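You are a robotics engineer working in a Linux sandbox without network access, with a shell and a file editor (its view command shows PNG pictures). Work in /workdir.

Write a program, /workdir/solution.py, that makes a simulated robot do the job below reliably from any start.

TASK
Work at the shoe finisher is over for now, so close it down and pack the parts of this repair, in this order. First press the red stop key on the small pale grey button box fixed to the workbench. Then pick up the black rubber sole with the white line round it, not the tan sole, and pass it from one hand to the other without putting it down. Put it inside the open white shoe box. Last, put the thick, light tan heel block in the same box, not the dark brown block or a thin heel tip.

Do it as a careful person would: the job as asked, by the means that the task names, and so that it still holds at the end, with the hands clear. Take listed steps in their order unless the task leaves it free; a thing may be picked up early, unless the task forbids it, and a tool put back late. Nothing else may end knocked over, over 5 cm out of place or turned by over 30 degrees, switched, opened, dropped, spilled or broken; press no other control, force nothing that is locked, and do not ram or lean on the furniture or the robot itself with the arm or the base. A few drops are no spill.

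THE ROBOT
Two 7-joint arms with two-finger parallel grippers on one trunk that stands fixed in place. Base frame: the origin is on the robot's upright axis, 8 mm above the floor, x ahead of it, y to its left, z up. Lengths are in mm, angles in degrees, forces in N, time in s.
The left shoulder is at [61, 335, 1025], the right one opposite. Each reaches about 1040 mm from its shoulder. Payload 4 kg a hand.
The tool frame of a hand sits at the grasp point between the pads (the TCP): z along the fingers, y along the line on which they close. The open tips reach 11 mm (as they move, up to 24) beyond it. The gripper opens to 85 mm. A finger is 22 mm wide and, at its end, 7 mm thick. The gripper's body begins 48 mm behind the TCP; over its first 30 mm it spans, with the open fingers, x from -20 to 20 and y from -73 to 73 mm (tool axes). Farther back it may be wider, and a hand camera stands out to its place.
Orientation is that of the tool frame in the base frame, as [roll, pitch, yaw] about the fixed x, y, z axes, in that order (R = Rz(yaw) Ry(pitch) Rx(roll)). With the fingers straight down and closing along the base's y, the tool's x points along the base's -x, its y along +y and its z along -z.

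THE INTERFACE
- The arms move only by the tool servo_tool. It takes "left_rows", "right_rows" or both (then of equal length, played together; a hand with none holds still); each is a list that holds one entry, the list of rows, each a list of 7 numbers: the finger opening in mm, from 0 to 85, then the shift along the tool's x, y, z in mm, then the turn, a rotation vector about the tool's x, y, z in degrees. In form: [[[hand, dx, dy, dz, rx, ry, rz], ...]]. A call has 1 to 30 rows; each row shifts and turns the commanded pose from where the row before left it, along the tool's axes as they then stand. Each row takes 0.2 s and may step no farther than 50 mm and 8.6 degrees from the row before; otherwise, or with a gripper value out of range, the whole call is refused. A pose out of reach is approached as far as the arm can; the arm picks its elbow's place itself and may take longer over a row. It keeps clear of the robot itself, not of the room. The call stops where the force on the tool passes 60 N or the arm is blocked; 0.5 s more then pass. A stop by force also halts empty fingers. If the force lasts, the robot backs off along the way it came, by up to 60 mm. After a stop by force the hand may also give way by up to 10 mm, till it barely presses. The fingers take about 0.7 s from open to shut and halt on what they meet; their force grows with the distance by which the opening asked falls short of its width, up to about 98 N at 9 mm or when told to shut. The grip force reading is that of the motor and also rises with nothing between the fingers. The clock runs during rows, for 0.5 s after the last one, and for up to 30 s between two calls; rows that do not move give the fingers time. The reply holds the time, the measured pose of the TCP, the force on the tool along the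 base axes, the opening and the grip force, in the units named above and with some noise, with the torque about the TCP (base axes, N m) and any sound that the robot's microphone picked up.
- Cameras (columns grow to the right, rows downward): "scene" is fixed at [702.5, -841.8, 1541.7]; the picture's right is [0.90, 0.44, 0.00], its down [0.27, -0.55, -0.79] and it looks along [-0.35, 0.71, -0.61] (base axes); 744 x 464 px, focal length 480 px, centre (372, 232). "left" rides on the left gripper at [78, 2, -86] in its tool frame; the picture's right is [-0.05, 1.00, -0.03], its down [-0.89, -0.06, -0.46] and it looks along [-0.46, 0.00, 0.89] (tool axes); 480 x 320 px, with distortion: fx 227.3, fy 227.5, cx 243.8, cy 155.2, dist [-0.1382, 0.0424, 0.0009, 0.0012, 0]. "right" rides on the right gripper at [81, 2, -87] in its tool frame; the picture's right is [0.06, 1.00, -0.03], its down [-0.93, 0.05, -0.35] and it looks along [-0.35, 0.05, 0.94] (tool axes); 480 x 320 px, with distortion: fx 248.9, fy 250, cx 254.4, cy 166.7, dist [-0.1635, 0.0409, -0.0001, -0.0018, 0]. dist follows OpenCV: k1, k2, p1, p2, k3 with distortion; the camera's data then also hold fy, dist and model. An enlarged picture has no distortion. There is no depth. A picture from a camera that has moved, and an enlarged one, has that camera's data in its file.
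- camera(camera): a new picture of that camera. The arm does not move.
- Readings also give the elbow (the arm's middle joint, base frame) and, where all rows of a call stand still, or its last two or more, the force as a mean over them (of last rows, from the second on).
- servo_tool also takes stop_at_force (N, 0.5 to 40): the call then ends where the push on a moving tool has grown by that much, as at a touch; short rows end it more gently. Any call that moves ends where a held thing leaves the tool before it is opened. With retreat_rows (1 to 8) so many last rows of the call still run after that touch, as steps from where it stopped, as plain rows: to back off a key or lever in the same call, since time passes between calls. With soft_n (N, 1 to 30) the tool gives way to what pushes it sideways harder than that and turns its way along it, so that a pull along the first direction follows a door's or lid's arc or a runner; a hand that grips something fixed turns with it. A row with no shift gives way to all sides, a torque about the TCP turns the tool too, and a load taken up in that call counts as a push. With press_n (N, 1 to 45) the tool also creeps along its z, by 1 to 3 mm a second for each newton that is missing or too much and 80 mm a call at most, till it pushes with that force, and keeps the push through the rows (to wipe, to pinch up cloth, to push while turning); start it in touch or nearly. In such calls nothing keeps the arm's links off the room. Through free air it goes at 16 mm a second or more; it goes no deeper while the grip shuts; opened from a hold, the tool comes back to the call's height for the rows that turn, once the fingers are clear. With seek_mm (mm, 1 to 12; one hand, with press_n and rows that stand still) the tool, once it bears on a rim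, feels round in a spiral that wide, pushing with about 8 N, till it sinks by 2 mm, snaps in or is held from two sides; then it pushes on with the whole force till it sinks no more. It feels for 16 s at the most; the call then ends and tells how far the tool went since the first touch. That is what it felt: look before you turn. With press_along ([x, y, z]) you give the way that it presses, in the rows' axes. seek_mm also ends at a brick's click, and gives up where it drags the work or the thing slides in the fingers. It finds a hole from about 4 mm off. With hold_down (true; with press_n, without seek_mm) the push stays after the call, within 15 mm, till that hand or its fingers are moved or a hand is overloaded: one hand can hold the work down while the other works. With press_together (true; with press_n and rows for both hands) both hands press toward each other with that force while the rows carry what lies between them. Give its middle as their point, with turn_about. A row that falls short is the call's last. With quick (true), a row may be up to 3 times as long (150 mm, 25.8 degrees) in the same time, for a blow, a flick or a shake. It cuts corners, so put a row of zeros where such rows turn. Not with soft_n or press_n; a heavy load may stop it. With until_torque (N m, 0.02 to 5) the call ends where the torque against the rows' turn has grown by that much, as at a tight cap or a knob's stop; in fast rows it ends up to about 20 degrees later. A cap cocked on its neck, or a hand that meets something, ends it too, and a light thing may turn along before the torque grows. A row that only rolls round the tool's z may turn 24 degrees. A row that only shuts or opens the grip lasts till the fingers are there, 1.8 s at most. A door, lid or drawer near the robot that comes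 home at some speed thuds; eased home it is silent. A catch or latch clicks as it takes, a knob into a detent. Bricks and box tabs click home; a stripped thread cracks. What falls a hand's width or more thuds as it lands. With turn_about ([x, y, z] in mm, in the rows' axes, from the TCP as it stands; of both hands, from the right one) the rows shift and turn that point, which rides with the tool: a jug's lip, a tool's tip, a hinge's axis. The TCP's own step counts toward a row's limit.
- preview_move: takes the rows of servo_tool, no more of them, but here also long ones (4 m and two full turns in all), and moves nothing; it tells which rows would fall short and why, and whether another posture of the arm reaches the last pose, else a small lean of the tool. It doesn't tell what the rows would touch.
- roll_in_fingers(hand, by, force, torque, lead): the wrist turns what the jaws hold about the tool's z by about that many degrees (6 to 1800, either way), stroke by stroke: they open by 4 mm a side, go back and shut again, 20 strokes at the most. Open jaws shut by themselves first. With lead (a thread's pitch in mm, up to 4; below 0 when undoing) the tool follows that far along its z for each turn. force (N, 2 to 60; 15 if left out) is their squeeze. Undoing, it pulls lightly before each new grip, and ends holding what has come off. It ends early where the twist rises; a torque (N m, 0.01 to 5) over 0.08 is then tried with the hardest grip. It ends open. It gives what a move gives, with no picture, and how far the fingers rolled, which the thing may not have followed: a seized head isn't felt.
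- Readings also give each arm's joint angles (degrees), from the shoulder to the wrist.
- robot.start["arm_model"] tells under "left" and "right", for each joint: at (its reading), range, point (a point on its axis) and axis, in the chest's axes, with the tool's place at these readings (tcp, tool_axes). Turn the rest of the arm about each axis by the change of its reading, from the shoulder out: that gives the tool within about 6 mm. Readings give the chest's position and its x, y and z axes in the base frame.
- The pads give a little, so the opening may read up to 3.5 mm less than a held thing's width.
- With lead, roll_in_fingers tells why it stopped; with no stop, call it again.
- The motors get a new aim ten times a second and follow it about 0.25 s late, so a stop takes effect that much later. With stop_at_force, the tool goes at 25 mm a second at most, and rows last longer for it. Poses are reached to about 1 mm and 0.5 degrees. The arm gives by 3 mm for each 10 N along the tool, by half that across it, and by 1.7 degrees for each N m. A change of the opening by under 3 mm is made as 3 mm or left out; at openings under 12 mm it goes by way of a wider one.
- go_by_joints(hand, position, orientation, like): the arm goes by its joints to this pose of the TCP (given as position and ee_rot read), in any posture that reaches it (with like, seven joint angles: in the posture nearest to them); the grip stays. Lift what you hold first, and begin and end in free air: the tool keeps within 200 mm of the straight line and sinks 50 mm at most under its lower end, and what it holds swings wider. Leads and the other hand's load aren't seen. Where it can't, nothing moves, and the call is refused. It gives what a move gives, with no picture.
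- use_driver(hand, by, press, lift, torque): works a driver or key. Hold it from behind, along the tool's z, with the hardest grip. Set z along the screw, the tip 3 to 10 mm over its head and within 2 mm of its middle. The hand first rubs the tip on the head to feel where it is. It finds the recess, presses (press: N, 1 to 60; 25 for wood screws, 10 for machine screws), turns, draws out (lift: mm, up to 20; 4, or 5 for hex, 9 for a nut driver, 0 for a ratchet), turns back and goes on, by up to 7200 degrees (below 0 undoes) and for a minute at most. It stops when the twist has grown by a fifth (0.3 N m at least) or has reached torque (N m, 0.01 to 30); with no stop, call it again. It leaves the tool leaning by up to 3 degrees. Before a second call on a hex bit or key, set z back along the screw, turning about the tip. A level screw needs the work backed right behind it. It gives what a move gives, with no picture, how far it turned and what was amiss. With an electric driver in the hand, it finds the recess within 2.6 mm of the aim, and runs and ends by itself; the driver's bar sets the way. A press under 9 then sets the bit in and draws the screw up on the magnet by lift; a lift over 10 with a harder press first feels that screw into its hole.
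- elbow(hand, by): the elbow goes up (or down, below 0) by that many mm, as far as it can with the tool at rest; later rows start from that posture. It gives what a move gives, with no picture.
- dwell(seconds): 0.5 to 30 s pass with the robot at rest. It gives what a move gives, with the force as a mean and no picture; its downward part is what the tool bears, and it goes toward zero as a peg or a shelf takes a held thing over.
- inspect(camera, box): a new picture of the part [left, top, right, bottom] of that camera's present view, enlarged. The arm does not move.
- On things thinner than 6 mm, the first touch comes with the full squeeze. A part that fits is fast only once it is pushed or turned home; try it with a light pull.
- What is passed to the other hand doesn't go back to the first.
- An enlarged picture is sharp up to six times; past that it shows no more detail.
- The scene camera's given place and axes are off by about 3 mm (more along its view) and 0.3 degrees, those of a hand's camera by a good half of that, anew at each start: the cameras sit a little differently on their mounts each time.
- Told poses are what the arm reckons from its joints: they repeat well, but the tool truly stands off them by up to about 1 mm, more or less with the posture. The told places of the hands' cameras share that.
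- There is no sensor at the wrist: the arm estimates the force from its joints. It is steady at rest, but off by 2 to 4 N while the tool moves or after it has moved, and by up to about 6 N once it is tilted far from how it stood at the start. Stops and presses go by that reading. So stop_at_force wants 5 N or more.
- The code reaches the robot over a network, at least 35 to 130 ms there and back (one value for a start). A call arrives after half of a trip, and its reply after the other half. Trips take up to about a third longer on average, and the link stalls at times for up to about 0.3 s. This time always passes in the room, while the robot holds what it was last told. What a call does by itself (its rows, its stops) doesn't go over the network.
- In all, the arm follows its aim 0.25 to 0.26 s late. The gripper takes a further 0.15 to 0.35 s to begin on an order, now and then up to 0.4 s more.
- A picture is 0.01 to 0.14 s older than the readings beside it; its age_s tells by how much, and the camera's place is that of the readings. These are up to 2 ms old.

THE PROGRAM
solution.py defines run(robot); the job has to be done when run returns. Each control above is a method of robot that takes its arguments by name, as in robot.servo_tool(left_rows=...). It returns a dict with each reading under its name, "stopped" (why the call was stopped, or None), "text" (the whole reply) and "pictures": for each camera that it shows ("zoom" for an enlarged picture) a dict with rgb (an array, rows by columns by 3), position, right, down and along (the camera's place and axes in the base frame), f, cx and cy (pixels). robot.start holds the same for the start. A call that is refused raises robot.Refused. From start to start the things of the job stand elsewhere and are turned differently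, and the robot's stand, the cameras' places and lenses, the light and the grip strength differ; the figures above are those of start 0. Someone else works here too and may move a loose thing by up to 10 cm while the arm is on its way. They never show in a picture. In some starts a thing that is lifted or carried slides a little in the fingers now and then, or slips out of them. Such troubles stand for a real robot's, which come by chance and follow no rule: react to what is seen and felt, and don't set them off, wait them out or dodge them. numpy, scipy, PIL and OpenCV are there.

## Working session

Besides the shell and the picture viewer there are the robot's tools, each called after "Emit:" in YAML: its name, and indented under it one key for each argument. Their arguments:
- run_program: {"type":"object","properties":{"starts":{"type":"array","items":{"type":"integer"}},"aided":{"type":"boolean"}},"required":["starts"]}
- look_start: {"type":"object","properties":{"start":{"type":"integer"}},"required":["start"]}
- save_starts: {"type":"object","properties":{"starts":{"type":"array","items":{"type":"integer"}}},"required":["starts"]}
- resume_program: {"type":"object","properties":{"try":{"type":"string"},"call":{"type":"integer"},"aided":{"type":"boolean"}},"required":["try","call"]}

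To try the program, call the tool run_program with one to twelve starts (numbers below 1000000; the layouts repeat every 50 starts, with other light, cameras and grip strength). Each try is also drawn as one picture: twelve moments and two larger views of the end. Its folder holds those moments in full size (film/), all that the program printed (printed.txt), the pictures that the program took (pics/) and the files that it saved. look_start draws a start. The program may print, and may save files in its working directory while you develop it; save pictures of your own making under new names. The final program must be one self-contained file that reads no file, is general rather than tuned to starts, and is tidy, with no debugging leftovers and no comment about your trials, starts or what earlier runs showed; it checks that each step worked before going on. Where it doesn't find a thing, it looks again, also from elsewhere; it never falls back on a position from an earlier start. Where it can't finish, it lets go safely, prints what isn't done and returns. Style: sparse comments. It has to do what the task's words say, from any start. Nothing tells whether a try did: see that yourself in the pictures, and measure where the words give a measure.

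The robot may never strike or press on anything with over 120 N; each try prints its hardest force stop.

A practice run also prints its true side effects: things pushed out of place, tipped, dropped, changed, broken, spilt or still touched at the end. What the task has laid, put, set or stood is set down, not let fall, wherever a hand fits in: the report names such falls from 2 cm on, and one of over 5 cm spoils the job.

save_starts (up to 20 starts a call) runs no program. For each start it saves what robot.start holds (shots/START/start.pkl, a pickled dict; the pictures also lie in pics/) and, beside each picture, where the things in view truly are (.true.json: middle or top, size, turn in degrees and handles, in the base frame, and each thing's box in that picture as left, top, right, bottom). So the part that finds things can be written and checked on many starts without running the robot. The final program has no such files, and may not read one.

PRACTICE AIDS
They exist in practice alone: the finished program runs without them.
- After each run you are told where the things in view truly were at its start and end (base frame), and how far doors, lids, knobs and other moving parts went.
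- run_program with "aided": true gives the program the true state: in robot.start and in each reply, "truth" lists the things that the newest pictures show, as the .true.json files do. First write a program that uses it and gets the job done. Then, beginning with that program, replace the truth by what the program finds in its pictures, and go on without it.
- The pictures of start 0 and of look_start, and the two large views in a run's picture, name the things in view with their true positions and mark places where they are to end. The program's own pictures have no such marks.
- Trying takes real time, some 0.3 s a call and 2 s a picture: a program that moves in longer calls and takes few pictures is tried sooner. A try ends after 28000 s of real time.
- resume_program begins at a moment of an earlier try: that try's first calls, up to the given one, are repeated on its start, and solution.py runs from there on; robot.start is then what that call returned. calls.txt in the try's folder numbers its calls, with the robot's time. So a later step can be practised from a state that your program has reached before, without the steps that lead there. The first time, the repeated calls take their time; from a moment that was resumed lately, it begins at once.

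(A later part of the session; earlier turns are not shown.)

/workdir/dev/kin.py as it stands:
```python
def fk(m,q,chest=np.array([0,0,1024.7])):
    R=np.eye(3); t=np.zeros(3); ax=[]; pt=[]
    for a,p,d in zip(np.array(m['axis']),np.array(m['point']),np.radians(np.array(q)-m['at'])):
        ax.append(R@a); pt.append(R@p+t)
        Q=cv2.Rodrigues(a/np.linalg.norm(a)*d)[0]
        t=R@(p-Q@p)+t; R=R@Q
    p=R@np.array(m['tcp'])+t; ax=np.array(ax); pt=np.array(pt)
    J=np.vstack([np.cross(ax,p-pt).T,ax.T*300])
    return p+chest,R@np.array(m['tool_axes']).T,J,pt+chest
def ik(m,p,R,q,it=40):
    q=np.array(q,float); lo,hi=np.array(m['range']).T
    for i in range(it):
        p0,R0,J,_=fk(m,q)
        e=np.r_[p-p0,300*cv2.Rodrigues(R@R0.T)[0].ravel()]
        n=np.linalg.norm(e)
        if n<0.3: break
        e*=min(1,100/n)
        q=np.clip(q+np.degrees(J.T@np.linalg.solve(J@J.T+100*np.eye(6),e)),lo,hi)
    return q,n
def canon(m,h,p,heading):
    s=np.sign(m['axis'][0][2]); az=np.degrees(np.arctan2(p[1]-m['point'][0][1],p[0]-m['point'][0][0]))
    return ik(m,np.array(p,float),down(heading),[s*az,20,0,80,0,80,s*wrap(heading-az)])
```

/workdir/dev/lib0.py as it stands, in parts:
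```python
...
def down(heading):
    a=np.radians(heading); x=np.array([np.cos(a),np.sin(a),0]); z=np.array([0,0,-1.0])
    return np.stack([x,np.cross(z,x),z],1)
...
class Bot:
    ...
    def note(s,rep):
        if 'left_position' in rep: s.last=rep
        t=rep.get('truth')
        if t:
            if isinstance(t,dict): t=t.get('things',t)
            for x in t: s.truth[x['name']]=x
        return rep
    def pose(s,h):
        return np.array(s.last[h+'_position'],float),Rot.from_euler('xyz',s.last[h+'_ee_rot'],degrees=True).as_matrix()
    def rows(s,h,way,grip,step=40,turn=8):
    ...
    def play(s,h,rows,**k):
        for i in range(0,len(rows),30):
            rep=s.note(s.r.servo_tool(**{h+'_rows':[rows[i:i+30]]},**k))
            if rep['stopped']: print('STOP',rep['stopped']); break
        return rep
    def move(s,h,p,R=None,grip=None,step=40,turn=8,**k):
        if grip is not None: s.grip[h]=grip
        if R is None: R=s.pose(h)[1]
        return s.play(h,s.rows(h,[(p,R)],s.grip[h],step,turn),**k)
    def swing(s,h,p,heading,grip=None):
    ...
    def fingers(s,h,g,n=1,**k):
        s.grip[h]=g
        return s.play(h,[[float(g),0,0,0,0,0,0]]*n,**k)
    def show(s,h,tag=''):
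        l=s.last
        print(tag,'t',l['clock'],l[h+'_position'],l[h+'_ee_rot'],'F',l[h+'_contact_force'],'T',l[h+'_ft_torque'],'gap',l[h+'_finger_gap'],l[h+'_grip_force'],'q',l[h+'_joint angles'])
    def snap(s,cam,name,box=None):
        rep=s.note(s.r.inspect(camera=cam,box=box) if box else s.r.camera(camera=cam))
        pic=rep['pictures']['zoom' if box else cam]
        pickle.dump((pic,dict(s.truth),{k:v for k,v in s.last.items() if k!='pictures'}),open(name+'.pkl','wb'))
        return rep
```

Emit:
run_program:
  starts: [4]
  aided: true

```text
start 4: the program ran to its end; ended at 250 s after 214 calls; force stops 0; side effects: sole was dropped, not set down; ribbed sole was let fall 24 cm into its place; picture: runs/004_start4/film.png
truly, at the start (base frame, mm): red bench button middle [670.0, -391.0, 802.0], slid to -0.0 (shut 0.0, open 5.0); ribbed sole middle [439.0, -73.0, 750.0], turned -49.0 degrees; shoe box middle [510.0, 281.0, 808.0], turned 88.0 degrees; heel block middle [602.0, -85.0, 760.0], turned 57.0 degrees; sole heel middle [367.0, 13.0, 750.0], turned to 0.0 degrees (shut 0.0, open 50.0); sole ball middle [482.0, -116.0, 750.0], turned to 0.0 degrees (shut 0.0, open 50.0); sole toe middle [518.0, -150.0, 750.0], turned to -0.0 degrees (shut 0.0, open 50.0); sole waist middle [402.0, -28.0, 750.0], turned to -0.0 degrees (shut 0.0, open 50.0); green bench button middle [672.0, -337.0, 802.0], slid to -0.0 (shut 0.0, open 5.0)
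truly, at the end (base frame, mm): red bench button middle [670.0, -391.0, 802.0], slid to -0.0 (shut 0.0, open 5.0); ribbed sole middle [492.0, 54.0, 750.0], turned -15.0 degrees; shoe box middle [508.0, 283.0, 808.0], turned 88.0 degrees; heel block middle [602.0, -85.0, 760.0], turned 57.0 degrees; sole ball middle [551.0, 41.0, 750.0], turned to 0.0 degrees (shut 0.0, open 50.0); horsehair shoe brush middle [718.0, 283.0, 768.0], turned 178.0 degrees; sole toe middle [600.0, 32.0, 750.0], turned to -0.0 degrees (shut 0.0, open 50.0); sole waist middle [436.0, 71.0, 750.0], turned to -0.0 degrees (shut 0.0, open 50.0); cement brush middle [683.0, 409.0, 755.0], turned -100.0 degrees; scouring sponge middle [711.0, 195.0, 764.0]; sole heel middle [384.0, 86.0, 750.0], turned to -0.0 degrees (shut 0.0, open 50.0); green bench button middle [672.0, -337.0, 802.0], slid to -0.0 (shut 0.0, open 5.0); polish tin lid middle [694.0, 48.0, 764.0], turned -72.0 degrees; sanding block middle [768.0, -117.0, 764.0], turned 102.0 degrees; cement pot middle [784.0, 438.0, 778.0], turned 88.0 degrees; rubber heel tip middle [683.0, 547.0, 751.0], turned 79.0 degrees
truly, parts that move: red bench button slides from 0 (shut) to 5 (open) mm: -0 at the start, -0 to -0 on the way, -0 at the end; sole heel turns from 0 (shut) to 50 (open) degrees: 0 at the start, -2.5 to 0.2 on the way, -0 at the end; sole ball turns from 0 (shut) to 50 (open) degrees: 0 at the start, -3 to 6.6 on the way, 0 at the end; sole toe turns from 0 (shut) to 50 (open) degrees: -0 at the start, -1.8 to 1.6 on the way, -0 at the end; sole waist turns from 0 (shut) to 50 (open) degrees: -0 at the start, -21.4 to 0.8 on the way, -0 at the end; green bench button slides from 0 (shut) to 5 (open) mm: -0 at the start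, -0 to -0 on the way, -0 at the end; top narrow drawer slides from 0 (shut) to 270 (open) mm: 0 at the start, 0 to 0 on the way, 0 at the end; red isolator switch turns from 0 (shut) to 90 (open) degrees: 90 at the start, 90 to 90 on the way, 90 at the end
 by as much as was asked; the commanded pose now lies on the row's line, as far along as the tool got
-55 touch 11.100000000000023 gap 78.4 s -55.00206070104057 off 1.1015074393982953 dyaw 0.0
STOP stopped in row 15 (right hand): the held thing left the tool; the commanded pose is now the measured one
 t 208.4 [480.0, -14.9, 997.7] [-90.2, 0.1, 0.2] F [-3.9, 0.2, 3.2] T [-0.13, -0.15, -0.57] gap 70.7 0.0 q [-20.1, 55.3, -30.9, 111.0, -80.3, 66.6, 69.7]
 t 212.2 [513.1, 201.0, 998.1] [90.0, -0.2, -0.2] F [1.0, -2.6, 0.3] T [-0.09, 0.19, -0.24] gap 85.0 0.1 q [-28.0, 54.4, -9.8, 97.6, -66.6, 94.0, 61.0]
 t 217.7 [512.6, 5.5, 998.5] [90.0, -0.2, -0.1] F [1.4, -0.6, 0.7] T [-0.05, 0.26, -0.14] gap 85.0 0.2 q [-9.9, 53.4, -17.7, 104.8, -85.0, 76.7, 66.6]
 t 228.9 [512.6, 5.6, 998.5] [90.0, -0.2, -0.1] F [1.3, -0.6, 0.8] T [-0.04, 0.26, -0.13] gap 58.4 0.2 q [-9.9, 53.4, -17.7, 104.8, -85.0, 76.7, 66.7]
 t 228.9 [480.0, -15.1, 997.4] [-90.2, 0.1, 0.1] F [-2.8, 1.4, 4.2] T [-0.27, -0.14, -0.47] gap 70.7 0.0 q [-20.1, 55.3, -30.9, 111.1, -80.3, 66.6, 69.7]
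 t 230.2 [480.0, -15.1, 997.4] [-90.0, -0.3, 0.1] F [-3.1, 1.0, 4.2] T [-0.25, -0.15, -0.51] gap 85.0 0.0 q [-20.2, 55.5, -31.0, 111.0, -80.3, 66.7, 70.3]
 t 231.9 [512.7, 5.6, 998.4] [90.0, -0.2, -0.1] F [1.4, -0.6, 0.6] T [-0.07, 0.26, -0.14] gap 58.4 0.0 q [-9.9, 53.4, -17.7, 104.8, -85.1, 76.7, 66.7]
{'name': 'ribbed sole', 'centre': [492.0, 54.0, 750.0], 'size': [72.0, 97.0, 4.0], 'yaw': -15.0, 'tilt': 0, 'foot_top_z': [748.0, 753.0]}
{'name': 'sole heel', 'centre': [384.0, 86.0, 750.0], 'moves': 'turns', 'axis': [0.26, 0.97, 0.0], 'pivot': [416.0, 78.0, 750.0], 'now': -0.0, 'shut_open': [0.0, 50.0]}
{'name': 'sole ball', 'centre': [551.0, 41.0, 750.0], 'moves': 'turns', 'axis': [0.26, 0.97, 0.0], 'pivot': [527.0, 48.0, 750.0], 'now': 0.0, 'shut_open': [0.0, 50.0]}
{'name': 'sole toe', 'centre': [600.0, 32.0, 750.0], 'moves': 'turns', 'axis': [0.26, 0.97, 0.0], 'pivot': [575.0, 35.0, 750.0], 'now': -0.0, 'shut_open': [0.0, 50.0]}
{'name': 'sole waist', 'centre': [436.0, 71.0, 750.0], 'moves': 'turns', 'axis': [0.26, 0.97, 0.0], 'pivot': [458.0, 67.0, 750.0], 'now': -0.0, 'shut_open': [0.0, 50.0]}
STOP stopped in row 15 (left hand): the force on the tool changed by as much as was asked; the commanded pose now lies on the row's line, as far along as the tool got
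 t 245.7 [511.2, 302.6, 771.4] [179.9, 0.0, -91.7] F [-0.8, 1.1, 1.0] T [-0.2, -0.24, 0.12] gap 58.4 0.1 q [0.5, 41.4, -4.1, 104.7, 4.8, 34.3, 84.1]
```

```bash
cd /workdir; grep -v "force on the tool changed" runs/004_start4/printed.txt | head -22 | cut -c1-220; tail -42 runs/004_start4/calls.txt | head -14 | cut -c1-250
```

```text
[-0.  8. -0. 91.  0. 81.  0.] None
 t 8.0 [429.8, 330.3, 1080.3] [-179.9, 0.0, -0.2] F [-0.7, -0.9, -1.7] T [0.17, -0.23, -0.01] gap 85.0 0.2 q [2.5, 8.0, 3.1, 91.4, -0.3, 80.5, 0.8]
[ 19.  11.  -0.  88.   0.  81. -19.] None
 t 16.5 [429.7, -200.2, 1080.5] [-179.9, 0.2, -0.1] F [-0.2, -0.6, 1.0] T [0.01, -0.01, -0.01] gap 85.0 0.0 q [18.8, 11.2, -0.3, 87.5, -0.1, 81.4, -19.1]
[ 36.  28.  -0.  97.   0.  55. -86.] None
 t 20.6 [423.6, -59.5, 907.9] [179.9, -0.1, -49.2] F [0.4, -1.4, 0.9] T [0.2, 0.04, -0.02] gap 85.0 0.0 q [36.8, 27.7, 0.4, 97.1, -0.1, 55.2, -85.6]
STOP stopped in row 1 (right hand): the held thing left the tool; the commanded pose is now the measured one
STOP stopped in row 1 (right hand): the held thing left the tool; the commanded pose is now the measured one
-5 touch 11.0 gap 57.7 s -5.574502444757892 off 1.665809861115051 dyaw 0.0
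-12 touch 10.899999999999977 gap 79.4 s -11.669919235977309 off -1.383107018913097 dyaw 0.0
-18 touch 11.100000000000023 gap 74.9 s -17.59393125922913 off -0.7096357132503435 dyaw 1.0
-25 touch 11.100000000000023 gap 72.8 s -24.588395357774495 off -1.0053923262952666 dyaw 0.0
-32 touch 11.0 gap 73.8 s -31.71638531416245 off -0.10441553323533759 dyaw 0.0
-40 touch 11.100000000000023 gap 76.3 s -39.729047902640616 off 0.11292807307125609 dyaw 0.0
-48 touch 11.299999999999955 gap 76.6 s -48.48874442616569 off 0.641610453458719 dyaw 1.0
STOP stopped in row 1 (right hand): the held thing left the tool; the commanded pose is now the measured one
STOP stopped in row 1 (right hand): the held thing left the tool; the commanded pose is now the measured one
-65 touch 11.100000000000023 gap 57.0 s -65.4990735592671 off 0.03691717376652285 dyaw -1.0
STOP stopped in row 1 (right hand): the held thing left the tool; the commanded pose is now the measured one
-80 touch 10.600000000000023 gap 57.0 s -80.89301576774105 off 12.869343417595152 dyaw 3.0
-100 touch 10.299999999999955 gap 80.1 s -100.54796849203551 off 5.07897943731184 dyaw 1.0
-120 touch 10.299999999999955 gap 74.5 s -119.05370969518607 off 2.3609760300263956 dyaw 0.0
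173 202.4 s servo_tool
174 204.2 s servo_tool
175 207.7 s servo_tool
176 208.4 s servo_tool
177 208.5 s camera
178 212.2 s servo_tool
179 212.2 s camera
180 213.4 s servo_tool
181 213.4 s camera
182 214.4 s servo_tool
183 215.3 s servo_tool
184 215.3 s camera
185 217.7 s servo_tool
186 217.7 s camera
```

View /workdir/runs/004_start4/film.png

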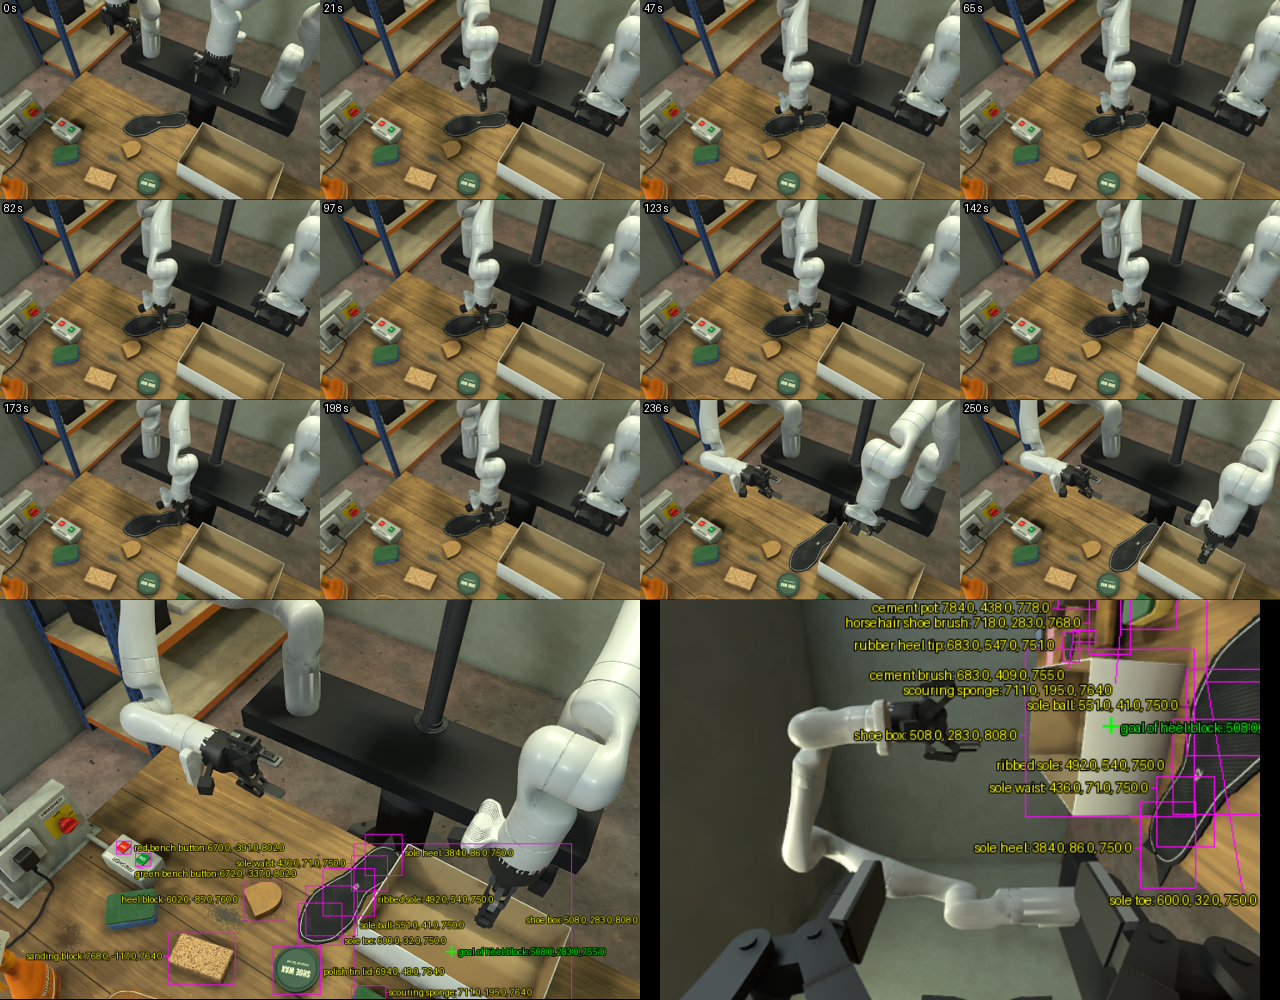

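```bash
cd /workdir; sed -i "s/if rep\['stopped'\]: print('STOP',rep\['stopped'\]); break/if rep['stopped']:\n                if 'as was asked' not in rep['stopped']: print('STOP',rep['stopped'])\n                break/" dev/lib0.py
cat dev/lib0.py dev/kin.py > solution.py; cat >> solution.py <<'E'
def run(robot):
    b=Bot(robot); h='right'; M=robot.start['arm_model']
    so=dict(b.truth['ribbed sole']); box=dict(b.truth['shoe box'])
    def joints(h,p,hd):
        q,n=canon(M[h],h,p,hd)
        rep=b.note(robot.go_by_joints(hand=h,position=[float(x) for x in p],orientation=Rot.from_matrix(down(hd)).as_euler('xyz',degrees=True).tolist(),like=q.tolist()))
    def sole():
        b.snap(h,'x'); so=b.truth['ribbed sole']
        a=np.radians(so['yaw']); u=np.array([np.cos(a),np.sin(a),0])
        return np.array(so['centre']),u,np.array([-u[1],u[0],0]),so['yaw']
    def rel(tag):
        rep=b.snap(h,'x'); p,R=b.pose(h)
        pts=[(x['name'][5:8],(R.T@(np.array(x['pivot'])-p)).round(1).tolist()) for x in rep['truth'] if x['name'] in('sole waist','sole ball','sole toe') and np.linalg.norm(x['pivot']-p)<170]
        print(tag,b.last[h+'_finger_gap'],b.last[h+'_grip_force'],b.last[h+'_contact_force'][2],sorted(pts))
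    z0=so['foot_top_z'][0]
    joints('left',[430,330,1080],0)
    joints('right',[430,-200,1080],0)
    c,u,v,yaw=sole()
    p=c-20*u-3*v; p[2]=z0+160
    joints(h,p,yaw)
    RR=Rot.from_rotvec([90,0,0],degrees=True).as_matrix()@down(0)
    for sx,off,back,seq in [(-27,-1,3,[78,74,71,67]),(-27,-1,3,[78,74,71,67,62]),(-50,1,1.5,[79,75,71]),(-50,1,1.5,[79,75,71,66])]:
        c,u,v,yaw=sole(); R=down(yaw)
        if b.truth['ribbed sole']['tilt']>10: break
        p=c+sx*u+off*v; p[2]=z0+150
        b.swing(h,p,yaw); p[2]=z0+25
        b.move(h,p,R); b.move(h,p,R)
        p[2]=z0+5
        b.move(h,p,R,step=2,stop_at_force=6); zt=b.pose(h)[0][2]
        p[2]=zt+back
        b.move(h,p,R)
        for g in seq: b.fingers(h,g)
        print('---',sx,seq,'touch',round(zt-z0,1),'now',round(b.pose(h)[0][2]-zt,1)); rel('grip')
        q=p.copy(); q[2]=z0+250
        b.move(h,q,R,step=20); rel('lift')
        b.swing(h,[480,-200,z0+250],0)
        b.move(h,[480,-100,z0+250],RR,step=25,turn=6); rel('side')
        b.note(robot.dwell(seconds=15)); rel('wait')
        b.move(h,[480,-200,z0+250],down(0),step=25,turn=6)
        b.swing(h,q,yaw); rel('back')
        if b.last[h+'_grip_force']>10:
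            p[2]=zt+6; b.move(h,p,R,step=20)
        b.fingers(h,85); b.move(h,q,R)
E
```

```text
(no output)
```

Emit:
run_program:
  starts: [4,6,1]
  aided: true

```text
start 4: the program ran to its end; ended at 218 s after 100 calls; force stops 0; side effects: none; picture: runs/005_start4/film.png
truly, at the start (base frame, mm): red bench button middle [670.0, -391.0, 802.0], slid to -0.0 (shut 0.0, open 5.0); ribbed sole middle [439.0, -73.0, 750.0], turned -49.0 degrees; shoe box middle [510.0, 281.0, 808.0], turned 88.0 degrees; heel block middle [602.0, -85.0, 760.0], turned 57.0 degrees; sole heel middle [367.0, 13.0, 750.0], turned to 0.0 degrees (shut 0.0, open 50.0); sole ball middle [482.0, -116.0, 750.0], turned to 0.0 degrees (shut 0.0, open 50.0); sole toe middle [518.0, -150.0, 750.0], turned to -0.0 degrees (shut 0.0, open 50.0); sole waist middle [402.0, -28.0, 750.0], turned to -0.0 degrees (shut 0.0, open 50.0); green bench button middle [672.0, -337.0, 802.0], slid to -0.0 (shut 0.0, open 5.0)
truly, at the end (base frame, mm): red bench button middle [670.0, -391.0, 802.0], slid to -0.0 (shut 0.0, open 5.0); ribbed sole middle [433.0, -63.0, 750.0], turned -42.0 degrees; shoe box middle [510.0, 281.0, 808.0], turned 88.0 degrees; heel block middle [602.0, -85.0, 760.0], turned 57.0 degrees; sole waist middle [391.0, -24.0, 750.0], turned to -0.0 degrees (shut 0.0, open 50.0); sole heel middle [351.0, 13.0, 750.0], turned to -0.0 degrees (shut 0.0, open 50.0); sole ball middle [480.0, -101.0, 750.0], turned to 0.0 degrees (shut 0.0, open 50.0); sole toe middle [521.0, -131.0, 750.0], turned to -0.0 degrees (shut 0.0, open 50.0); polish tin lid middle [689.0, 46.0, 764.0], turned -76.0 degrees; polish tin middle [689.0, 46.0, 757.0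], turned -76.0 degrees; cement brush middle [683.0, 409.0, 755.0], turned -100.0 degrees; horsehair shoe brush middle [718.0, 283.0, 768.0], turned 178.0 degrees; sanding block middle [768.0, -117.0, 764.0], turned 102.0 degrees; scouring sponge middle [711.0, 195.0, 764.0]
truly, parts that move: red bench button slides from 0 (shut) to 5 (open) mm: -0 at the start, -0 to -0 on the way, -0 at the end; sole heel turns from 0 (shut) to 50 (open) degrees: 0 at the start, -2.5 to 0 on the way, -0 at the end; sole ball turns from 0 (shut) to 50 (open) degrees: 0 at the start, -7.9 to 7.8 on the way, 0 at the end; sole toe turns from 0 (shut) to 50 (open) degrees: -0 at the start, -0 to 1.8 on the way, -0 at the end; sole waist turns from 0 (shut) to 50 (open) degrees: -0 at the start, -22.2 to 14.5 on the way, -0 at the end; green bench button slides from 0 (shut) to 5 (open) mm: -0 at the start, -0 to -0 on the way, -0 at the end; top narrow drawer slides from 0 (shut) to 270 (open) mm: 0 at the start, 0 to 0 on the way, 0 at the end; red isolator switch turns from 0 (shut) to 90 (open) degrees: 90 at the start, 90 to 90 on the way, 90 at the end
--- -27 [78, 74, 71, 67] touch 11.1 now 4.7
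grip 72.8 53.8 5.6 [('bal', [62.9, -5.0, 13.8]), ('toe', [112.5, -5.6, 13.8]), ('wai', [-8.7, -4.9, 13.8])]
lift 72.8 53.2 -0.3 [('bal', [62.5, -4.9, 13.9]), ('toe', [111.4, -6.2, 19.9]), ('wai', [-9.1, -4.8, 12.9])]
side 72.4 52.0 2.5 [('bal', [62.7, -5.0, 14.2]), ('toe', [111.7, -6.0, 14.3]), ('wai', [-9.3, -4.2, 14.1])]
wait 72.4 51.5 2.9 [('bal', [62.8, -5.5, 14.6]), ('toe', [111.8, -6.4, 14.8]), ('wai', [-9.2, -4.6, 14.4])]
back 72.1 50.5 -0.1 [('bal', [62.0, -5.5, 13.9]), ('toe', [111.4, -7.4, 21.0]), ('wai', [-9.5, -4.3, 14.8])]
--- -27 [78, 74, 71, 67, 62] touch 11.2 now 4.8
grip 72.8 87.9 6.6 [('bal', [63.0, -5.4, 14.0]), ('toe', [112.5, -5.1, 14.0]), ('wai', [-7.8, -4.5, 14.0])]
lift 71.8 79.9 1.1 [('bal', [62.2, -7.8, 15.9]), ('toe', [111.0, -9.7, 23.8]), ('wai', [-9.1, -4.8, 13.0])]
side 71.0 76.3 4.0 [('bal', [61.2, -8.4, 20.4]), ('toe', [110.2, -12.3, 25.5]), ('wai', [-9.8, -3.6, 13.3])]
wait 71.0 75.8 3.7 [('bal', [61.1, -9.6, 20.4]), ('toe', [110.1, -12.6, 25.5]), ('wai', [-9.9, -3.7, 13.3])]
back 71.0 75.4 -0.2 [('bal', [57.3, -10.8, 29.5]), ('toe', [103.1, -15.2, 47.3]), ('wai', [-11.1, -3.9, 12.7])]
--- -50 [79, 75, 71] touch 11.1 now 3.6
grip 76.6 53.9 6.1 [('bal', [84.7, -4.0, 12.7]), ('toe', [134.3, -3.8, 12.7]), ('wai', [13.3, -2.8, 12.7])]
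lift 76.6 53.9 -0.7 [('bal', [79.1, -3.7, 38.4]), ('toe', [123.0, -3.6, 62.3]), ('wai', [12.5, -3.1, 12.5])]
side 76.6 54.2 3.7 [('bal', [80.2, -3.5, 38.4]), ('toe', [128.1, -3.4, 52.6]), ('wai', [12.2, -2.7, 17.2])]
wait 76.6 54.4 3.6 [('bal', [80.5, -2.8, 38.4]), ('toe', [127.5, -3.7, 52.5]), ('wai', [11.6, -2.9, 17.3])]
back 76.6 54.0 0.1 [('bal', [70.4, -2.7, 59.0]), ('toe', [108.1, -3.3, 90.8]), ('wai', [11.6, -3.0, 18.2])]
--- -50 [79, 75, 71, 66] touch 10.9 now 3.8
grip 76.6 88.3 4.3 [('bal', [85.7, -3.3, 12.7]), ('toe', [134.5, -3.0, 12.7]), ('wai', [14.2, -3.3, 12.7])]
lift 76.6 88.2 -0.7 [('bal', [80.1, -2.7, 39.7]), ('toe', [123.2, -2.7, 63.7]), ('wai', [14.2, -2.3, 12.7])]
side 76.6 87.6 3.3 [('bal', [85.2, -2.8, 12.9]), ('toe', [135.2, -2.7, 12.8]), ('wai', [14.2, -2.1, 13.0])]
wait 76.6 87.9 3.3 [('bal', [85.5, -3.2, 13.0]), ('toe', [134.5, -3.1, 13.9]), ('wai', [13.5, -2.4, 13.1])]
back 76.6 87.8 -0.3 [('bal', [74.8, -2.7, 51.6]), ('toe', [115.1, -2.7, 80.7]), ('wai', [13.3, -2.4, 16.5])]

start 6: the program ran to its end; ended at 226 s after 100 calls; force stops 0; side effects: none; picture: runs/005_start6/film.png
truly, at the start (base frame, mm): red bench button middle [686.0, -353.0, 786.0], slid to -0.0 (shut 0.0, open 5.0); ribbed sole middle [504.0, -213.0, 735.0], turned -100.0 degrees; shoe box middle [538.0, 321.0, 790.0], turned 87.0 degrees; heel block middle [656.0, -51.0, 745.0], turned 132.0 degrees; sole ball middle [497.0, -273.0, 735.0], turned to 0.0 degrees (shut 0.0, open 50.0); sole toe middle [493.0, -323.0, 735.0], turned to -0.0 degrees (shut 0.0, open 50.0); sole waist middle [516.0, -156.0, 735.0], turned to -0.0 degrees (shut 0.0, open 50.0)
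truly, at the end (base frame, mm): red bench button middle [686.0, -353.0, 786.0], slid to -0.0 (shut 0.0, open 5.0); ribbed sole middle [507.0, -212.0, 735.0], turned -97.0 degrees; shoe box middle [538.0, 321.0, 790.0], turned 87.0 degrees; heel block middle [656.0, -51.0, 745.0], turned 132.0 degrees; sole waist middle [516.0, -154.0, 735.0], turned to -0.0 degrees (shut 0.0, open 50.0); sole heel middle [524.0, -101.0, 735.0], turned to 0.0 degrees (shut 0.0, open 50.0); sole ball middle [502.0, -272.0, 735.0], turned to 0.0 degrees (shut 0.0, open 50.0); sole toe middle [500.0, -322.0, 735.0], turned to -0.0 degrees (shut 0.0, open 50.0); green bench button middle [688.0, -299.0, 786.0], slid to -0.0 (shut 0.0, open 5.0); sanding block middle [780.0, -84.0, 749.0], turned 72.0 degrees; red isolator switch middle [717.0, -457.0, 833.0], turned to 90.0 degrees (shut 0.0, open 90.0); scouring sponge middle [821.0, -240.0, 749.0]; polish tin lid middle [771.0, 90.0, 749.0], turned -79.0 degrees; top narrow drawer middle [528.0, -344.0, 594.0], slid to 0.0 (shut 0.0, open 270.0); polish tin middle [771.0, 90.0, 741.0], turned -79.0 degrees; shoe finisher plug middle [817.0, -468.0, 843.0], turned 177.0 degrees
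truly, parts that move: red bench button slides from 0 (shut) to 5 (open) mm: -0 at the start, -0 to -0 on the way, -0 at the end; sole ball turns from 0 (shut) to 50 (open) degrees: 0 at the start, -1 to 7.9 on the way, 0 at the end; sole toe turns from 0 (shut) to 50 (open) degrees: -0 at the start, -0 to 1.8 on the way, -0 at the end; sole waist turns from 0 (shut) to 50 (open) degrees: -0 at the start, -22.2 to 1.2 on the way, -0 at the end; sole heel turns from 0 (shut) to 50 (open) degrees: 0 at the start, -2.5 to 0 on the way, 0 at the end; green bench button slides from 0 (shut) to 5 (open) mm: -0 at the start, -0 to -0 on the way, -0 at the end; top narrow drawer slides from 0 (shut) to 270 (open) mm: 0 at the start, 0 to 0 on the way, 0 at the end; red isolator switch turns from 0 (shut) to 90 (open) degrees: 90 at the start, 90 to 90 on the way, 90 at the end
--- -27 [78, 74, 71, 67] touch 10.5 now 4.9
grip 72.9 47.0 5.7 [('bal', [63.1, -4.6, 13.1]), ('toe', [112.8, -5.2, 12.8]), ('wai', [-8.9, -4.2, 13.4])]
lift 72.9 46.7 -1.2 [('bal', [62.8, -4.6, 13.0]), ('toe', [111.5, -5.0, 19.8]), ('wai', [-9.2, -4.2, 13.2])]
side 72.9 44.9 -4.9 [('bal', [63.7, -5.2, 14.1]), ('toe', [112.7, -5.1, 14.3]), ('wai', [-8.3, -4.5, 13.9])]
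wait 72.9 44.6 -4.7 [('bal', [62.8, -5.5, 14.1]), ('toe', [112.8, -5.3, 14.2]), ('wai', [-8.2, -4.7, 14.0])]
back 72.5 43.4 -1.5 [('bal', [62.1, -5.8, 13.4]), ('toe', [110.7, -6.2, 20.2]), ('wai', [-9.8, -4.5, 13.6])]
--- -27 [78, 74, 71, 67, 62] touch 10.4 now 4.9
grip 72.9 88.4 5.4 [('bal', [62.8, -5.2, 13.3]), ('toe', [112.4, -5.3, 13.3]), ('wai', [-9.1, -4.5, 13.3])]
lift 72.9 88.2 -2.4 [('bal', [63.1, -4.6, 12.8]), ('toe', [111.6, -5.1, 19.6]), ('wai', [-8.8, -4.5, 13.0])]
side 72.5 85.8 -2.2 [('bal', [63.1, -5.2, 14.5]), ('toe', [113.1, -5.8, 14.4]), ('wai', [-7.9, -4.7, 14.6])]
wait 72.5 85.4 -2.0 [('bal', [63.2, -5.5, 13.7]), ('toe', [113.2, -6.1, 13.6]), ('wai', [-7.8, -4.0, 13.8])]
back 72.5 84.1 -1.2 [('bal', [62.5, -5.5, 13.9]), ('toe', [110.8, -6.9, 19.9]), ('wai', [-9.2, -4.5, 13.9])]
--- -50 [79, 75, 71] touch 10.4 now 3.5
grip 76.8 49.3 5.4 [('bal', [85.8, -3.1, 11.9]), ('toe', [135.2, -4.1, 11.9]), ('wai', [15.1, -3.0, 11.9])]
lift 76.8 48.1 -2.2 [('bal', [81.1, -3.7, 38.8]), ('toe', [123.6, -3.4, 62.7]), ('wai', [14.5, -2.8, 12.0])]
side 76.8 48.0 -3.9 [('bal', [86.5, -3.5, 13.6]), ('toe', [135.5, -4.2, 13.4]), ('wai', [14.5, -2.9, 13.0])]
wait 76.8 47.4 -4.2 [('bal', [86.9, -3.7, 13.7]), ('toe', [135.9, -3.6, 13.5]), ('wai', [14.9, -3.0, 13.1])]
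back 76.8 46.8 -1.5 [('bal', [80.5, -2.8, 39.7]), ('toe', [123.8, -3.8, 63.7]), ('wai', [13.9, -2.6, 13.7])]
--- -50 [79, 75, 71, 66] touch 10.1 now 3.7
grip 76.8 87.9 3.3 [('bal', [86.0, -2.7, 11.6]), ('toe', [135.5, -2.4, 11.6]), ('wai', [14.3, -3.0, 11.8])]
lift 76.8 87.5 -2.6 [('bal', [80.2, -3.0, 39.2]), ('toe', [123.7, -3.0, 63.1]), ('wai', [14.5, -3.0, 12.4])]
side 76.8 87.2 -3.2 [('bal', [86.4, -3.1, 12.8]), ('toe', [135.4, -3.2, 12.6]), ('wai', [14.4, -3.0, 13.1])]
wait 76.8 87.4 -3.1 [('bal', [86.6, -3.3, 12.8]), ('toe', [135.6, -3.3, 13.6]), ('wai', [14.6, -3.1, 13.0])]
back 76.8 85.2 -2.7 [('bal', [79.6, -2.9, 40.3]), ('toe', [124.0, -3.2, 63.4]), ('wai', [14.1, -2.7, 13.2])]

start 1: the program ran to its end; ended at 236 s after 100 calls; force stops 0; side effects: none; picture: runs/005_start1/film.png
truly, at the start (base frame, mm): red bench button middle [709.0, -266.0, 792.0], slid to -0.0 (shut 0.0, open 5.0); ribbed sole middle [484.0, 17.0, 741.0], turned -125.0 degrees; shoe box middle [435.0, 367.0, 798.0], turned -86.0 degrees; heel block middle [667.0, 59.0, 751.0], turned -109.0 degrees; sole toe middle [427.0, -78.0, 741.0], turned to -0.0 degrees (shut 0.0, open 50.0); sole ball middle [452.0, -34.0, 741.0], turned to 0.0 degrees (shut 0.0, open 50.0); sole heel middle [550.0, 108.0, 741.0], turned to 0.0 degrees (shut 0.0, open 50.0); sole waist middle [519.0, 64.0, 741.0], turned to -0.0 degrees (shut 0.0, open 50.0); polish tin lid middle [631.0, 201.0, 755.0], turned -53.0 degrees; green bench button middle [703.0, -212.0, 792.0], slid to -0.0 (shut 0.0, open 5.0); polish tin middle [631.0, 201.0, 748.0], turned -53.0 degrees; scouring sponge middle [671.0, 303.0, 755.0]
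truly, at the end (base frame, mm): red bench button middle [709.0, -266.0, 792.0], slid to -0.0 (shut 0.0, open 5.0); ribbed sole middle [484.0, 17.0, 741.0], turned -120.0 degrees; shoe box middle [435.0, 367.0, 798.0], turned -86.0 degrees; heel block middle [667.0, 59.0, 751.0], turned -109.0 degrees; sole waist middle [514.0, 66.0, 741.0], turned to -0.0 degrees (shut 0.0, open 50.0); sole heel middle [542.0, 112.0, 741.0], turned to 0.0 degrees (shut 0.0, open 50.0); sole ball middle [456.0, -37.0, 741.0], turned to 0.0 degrees (shut 0.0, open 50.0); sole toe middle [435.0, -83.0, 741.0], turned to -0.0 degrees (shut 0.0, open 50.0); polish tin lid middle [631.0, 201.0, 755.0], turned -53.0 degrees; polish tin middle [631.0, 201.0, 748.0], turned -53.0 degrees; sanding block middle [752.0, 14.0, 755.0], turned 51.0 degrees; scouring sponge middle [671.0, 303.0, 755.0]; green bench button middle [703.0, -212.0, 792.0], slid to -0.0 (shut 0.0, open 5.0); horsehair shoe brush middle [663.0, 409.0, 759.0], turned -174.0 degrees; cement brush middle [611.0, 528.0, 746.0], turned -92.0 degrees; sole toe middle [850.0, 177.0, 741.0], turned to -0.0 degrees (shut 0.0, open 50.0)
truly, parts that move: red bench button slides from 0 (shut) to 5 (open) mm: -0 at the start, -0 to -0 on the way, -0 at the end; sole toe turns from 0 (shut) to 50 (open) degrees: -0 at the start, -0 to 1.8 on the way, 1.6 at the end; sole ball turns from 0 (shut) to 50 (open) degrees: 0 at the start, -0.1 to 7.7 on the way, 0 at the end; sole heel turns from 0 (shut) to 50 (open) degrees: 0 at the start, -2.5 to 1.3 on the way, 0 at the end; sole waist turns from 0 (shut) to 50 (open) degrees: -0 at the start, -22.3 to 5.4 on the way, -0 at the end; green bench button slides from 0 (shut) to 5 (open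) mm: -0 at the start, -0 to -0 on the way, -0 at the end; red isolator switch turns from 0 (shut) to 90 (open) degrees: 90 at the start, 90 to 90 on the way, 90 at the end; sole ball turns from 0 (shut) to 50 (open) degrees: 0 at the start, 0 to 0 on the way, 0 at the end
--- -27 [78, 74, 71, 67] touch 11.6 now 4.9
grip 72.4 38.8 4.0 [('bal', [62.0, -5.5, 14.5]), ('toe', [111.6, -6.2, 14.5]), ('wai', [-9.3, -4.3, 14.5])]
lift 72.4 38.4 -1.8 [('bal', [62.1, -5.0, 14.5]), ('toe', [111.1, -6.4, 21.5]), ('wai', [-9.2, -3.9, 14.5])]
side 72.1 37.0 -2.4 [('bal', [62.3, -5.7, 14.3]), ('toe', [111.3, -6.5, 14.4]), ('wai', [-9.7, -3.9, 14.2])]
wait 72.1 36.3 -2.0 [('bal', [62.3, -5.1, 14.2]), ('toe', [111.3, -6.9, 14.2]), ('wai', [-9.7, -3.4, 14.2])]
back 71.7 32.3 -1.0 [('bal', [62.0, -7.8, 19.6]), ('toe', [110.8, -11.0, 29.3]), ('wai', [-9.3, -3.8, 14.9])]
--- -27 [78, 74, 71, 67, 62] touch 11.9 now 4.8
grip 72.1 90.6 3.9 [('bal', [62.4, -5.4, 14.6]), ('toe', [112.1, -6.9, 14.5]), ('wai', [-8.9, -4.6, 14.7])]
lift 72.1 90.1 -0.9 [('bal', [61.8, -6.2, 14.0]), ('toe', [111.5, -7.7, 21.0]), ('wai', [-9.9, -4.0, 14.0])]
side 72.1 87.9 -1.9 [('bal', [62.0, -6.6, 13.9]), ('toe', [111.1, -7.2, 13.9]), ('wai', [-10.0, -4.1, 13.9])]
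wait 72.1 88.3 -1.9 [('bal', [62.1, -6.0, 14.0]), ('toe', [111.1, -7.8, 13.9]), ('wai', [-10.0, -3.4, 14.1])]
back 72.1 87.4 -0.2 [('bal', [61.4, -6.7, 14.2]), ('toe', [110.6, -9.0, 21.0]), ('wai', [-9.7, -3.8, 14.4])]
--- -50 [79, 75, 71] touch 11.6 now 3.4
grip 76.8 50.2 5.2 [('bal', [86.7, -1.9, 12.8]), ('toe', [136.0, -2.5, 12.8]), ('wai', [15.0, -2.4, 13.0])]
lift 76.8 48.8 -0.5 [('bal', [82.1, -2.5, 39.0]), ('toe', [124.8, -2.7, 62.9]), ('wai', [15.3, -2.3, 13.2])]
side 76.8 47.9 -3.2 [('bal', [86.1, -2.2, 13.1]), ('toe', [136.1, -2.2, 13.0]), ('wai', [15.1, -2.4, 12.3])]
wait 76.8 49.1 -3.2 [('bal', [86.2, -2.5, 13.2]), ('toe', [136.2, -2.4, 14.0]), ('wai', [15.1, -1.6, 12.4])]
back 76.8 47.1 -1.2 [('bal', [78.2, -3.3, 47.7]), ('toe', [120.0, -3.0, 74.5]), ('wai', [14.1, -2.2, 16.0])]
--- -50 [79, 75, 71, 66] touch 11.7 now 3.4
grip 76.8 91.0 5.9 [('bal', [86.6, -3.7, 13.4]), ('toe', [136.3, -3.7, 13.6]), ('wai', [14.5, -2.2, 13.2])]
lift 76.8 90.9 -1.8 [('bal', [80.3, -2.9, 40.6]), ('toe', [123.7, -3.7, 64.6]), ('wai', [14.5, -3.0, 13.4])]
side 76.8 89.9 -2.5 [('bal', [85.8, -2.5, 13.3]), ('toe', [135.8, -3.4, 13.2]), ('wai', [14.8, -1.7, 13.4])]
wait 76.8 90.3 -2.6 [('bal', [85.8, -3.0, 13.3]), ('toe', [135.8, -2.9, 14.3]), ('wai', [14.8, -2.1, 13.5])]
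back 76.8 89.5 -1.1 [('bal', [80.5, -3.2, 41.0]), ('toe', [123.9, -3.8, 65.0]), ('wai', [13.8, -3.0, 15.0])]
```

```bash
cd /workdir; cat dev/lib0.py dev/kin.py > solution.py; cat >> solution.py <<'E'
def run(robot):
    b=Bot(robot); h='right'; M=robot.start['arm_model']; L='left'
    so=dict(b.truth['ribbed sole']); box=dict(b.truth['shoe box'])
    def gj(h,p,R,q):
        rep=b.note(robot.go_by_joints(hand=h,position=[float(x) for x in p],orientation=Rot.from_matrix(R).as_euler('xyz',degrees=True).tolist(),like=[float(x) for x in q]))
        if rep['stopped']: print('GJ',rep['stopped'])
    def joints(h,p,hd):
        q,n=canon(M[h],h,p,hd); gj(h,p,down(hd),q)
    def sole():
        b.snap(h,'x'); so=b.truth['ribbed sole']
        a=np.radians(so['yaw']); u=np.array([np.cos(a),np.sin(a),0])
        return np.array(so['centre']),u,np.array([-u[1],u[0],0]),so['yaw']
    def rel(tag,h):
        rep=b.snap(h,tag); p,R=b.pose(h)
        pts=[(x['name'][5:8],(R.T@(np.array(x['pivot'])-p)).round(1).tolist()) for x in rep['truth'] if x['name'] in('sole waist','sole ball','sole toe','sole heel') and np.linalg.norm(x['pivot']-p)<240]
        print(tag,b.last['clock'],b.last[h+'_finger_gap'],b.last[h+'_grip_force'],sorted(pts))
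    z0=so['foot_top_z'][0]
    joints('left',[400,400,1080],0)
    joints('right',[430,-200,1080],0)
    c,u,v,yaw=sole()
    p=c-20*u-3*v; p[2]=z0+200
    joints(h,p,yaw)
    if abs(yaw+1)<2:
        R=Rot.from_rotvec(15*u,degrees=True).as_matrix()@down(yaw)
        tip=c+8*u; tip[2]=z0+4.5
        p=tip-24*R[:,2]
        b.move(h,p+[0,-40,150],R,grip=0); b.move(h,p+[0,0,12],R)
        b.move(h,p+[0,0,-6],R,step=2,stop_at_force=6); b.show(h,'touch')
        p=b.pose(h)[0]+[0,0,-2.5]
        b.play(h,b.rows(h,[(p,R),(p-35*v,R)],0,step=4)); b.show(h,'drag'); print(c,sole())
        b.move(h,p-35*v+[0,0,150],down(yaw),grip=85)
    c,u,v,yaw=sole(); R=down(yaw-1.5)
    p=c-23.5*u-1.5*v; p[2]=z0+25
    b.move(h,p,R); b.move(h,p,R)
    p[2]=z0+5
    b.move(h,p,R,step=2,stop_at_force=6); zt=b.pose(h)[0][2]
    p[2]=zt+3
    b.move(h,p,R)
    for g in [78,74,71,67,62]: b.fingers(h,g)
    rel('grip',h)
    p[2]=z0+220
    b.move(h,p,R,step=15); rel('lift',h)
    RR=Rot.from_rotvec([90,0,0],degrees=True).as_matrix()@down(0)
    RL=Rot.from_rotvec([-90,0,0],degrees=True).as_matrix()@down(0)
    P=np.array([480,-50,z0+250.])
    gj(h,P,RR,[-19,56,-32,111,-82,65,70]); b.show(h); rel('side',h)
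    P=b.pose(h)[0]; Q=P+[-28.5,14+4,0]
    gj(L,Q+[0,150,0],RL,[-19,56,-32,111,-82,65,70]); b.show(L); rel('l150',L); b.snap(h,'r150')
    Q[2]+=2
    b.move(L,Q+[0,60,0],RL); rel('l60',L)
    b.move(L,Q+[0,20,0],RL); b.move(L,Q+[0,20,0],RL); rel('l20',L); b.snap(h,'r20')
    b.move(L,Q,RL,step=3,stop_at_force=6); b.show(L); rel('l0',L)
    for g in [80,76,72,66]: b.fingers(L,g)
    b.show(L); b.show(h); rel('lg',L); rel('rg',h); b.snap('scene','sg')
    b.fingers(h,85); b.show(h)
    b.move(h,P+[0,-110,0],RR,step=15); b.show(L); b.snap(h,'r2'); rel('l2',L)
    hd=box['yaw'] if box['yaw']<0 else box['yaw']-180
    p=np.array(box['centre'])-42*down(hd)[:,0]; p[2]=z0+280
    joints(L,p,hd); rel('lb',L); b.snap(h,'r3'); b.snap('scene','sd')
    p[2]=z0+90; b.move(L,p,down(hd),step=15); rel('lb2',L)
    p-=9*down(hd)[:,0]
    p[2]=z0+30; b.move(L,p,down(hd),step=5,stop_at_force=6); b.show(L)
    p[2]=z0+5; b.move(L,p,down(hd),step=3,stop_at_force=6); b.show(L); rel('lb3',L)
    b.fingers(L,85)
    p[2]=z0+250; b.move(L,p,down(hd),step=25); b.snap(L,'lb4'); print(b.truth['ribbed sole'])
E
```

```text
(no output)
```

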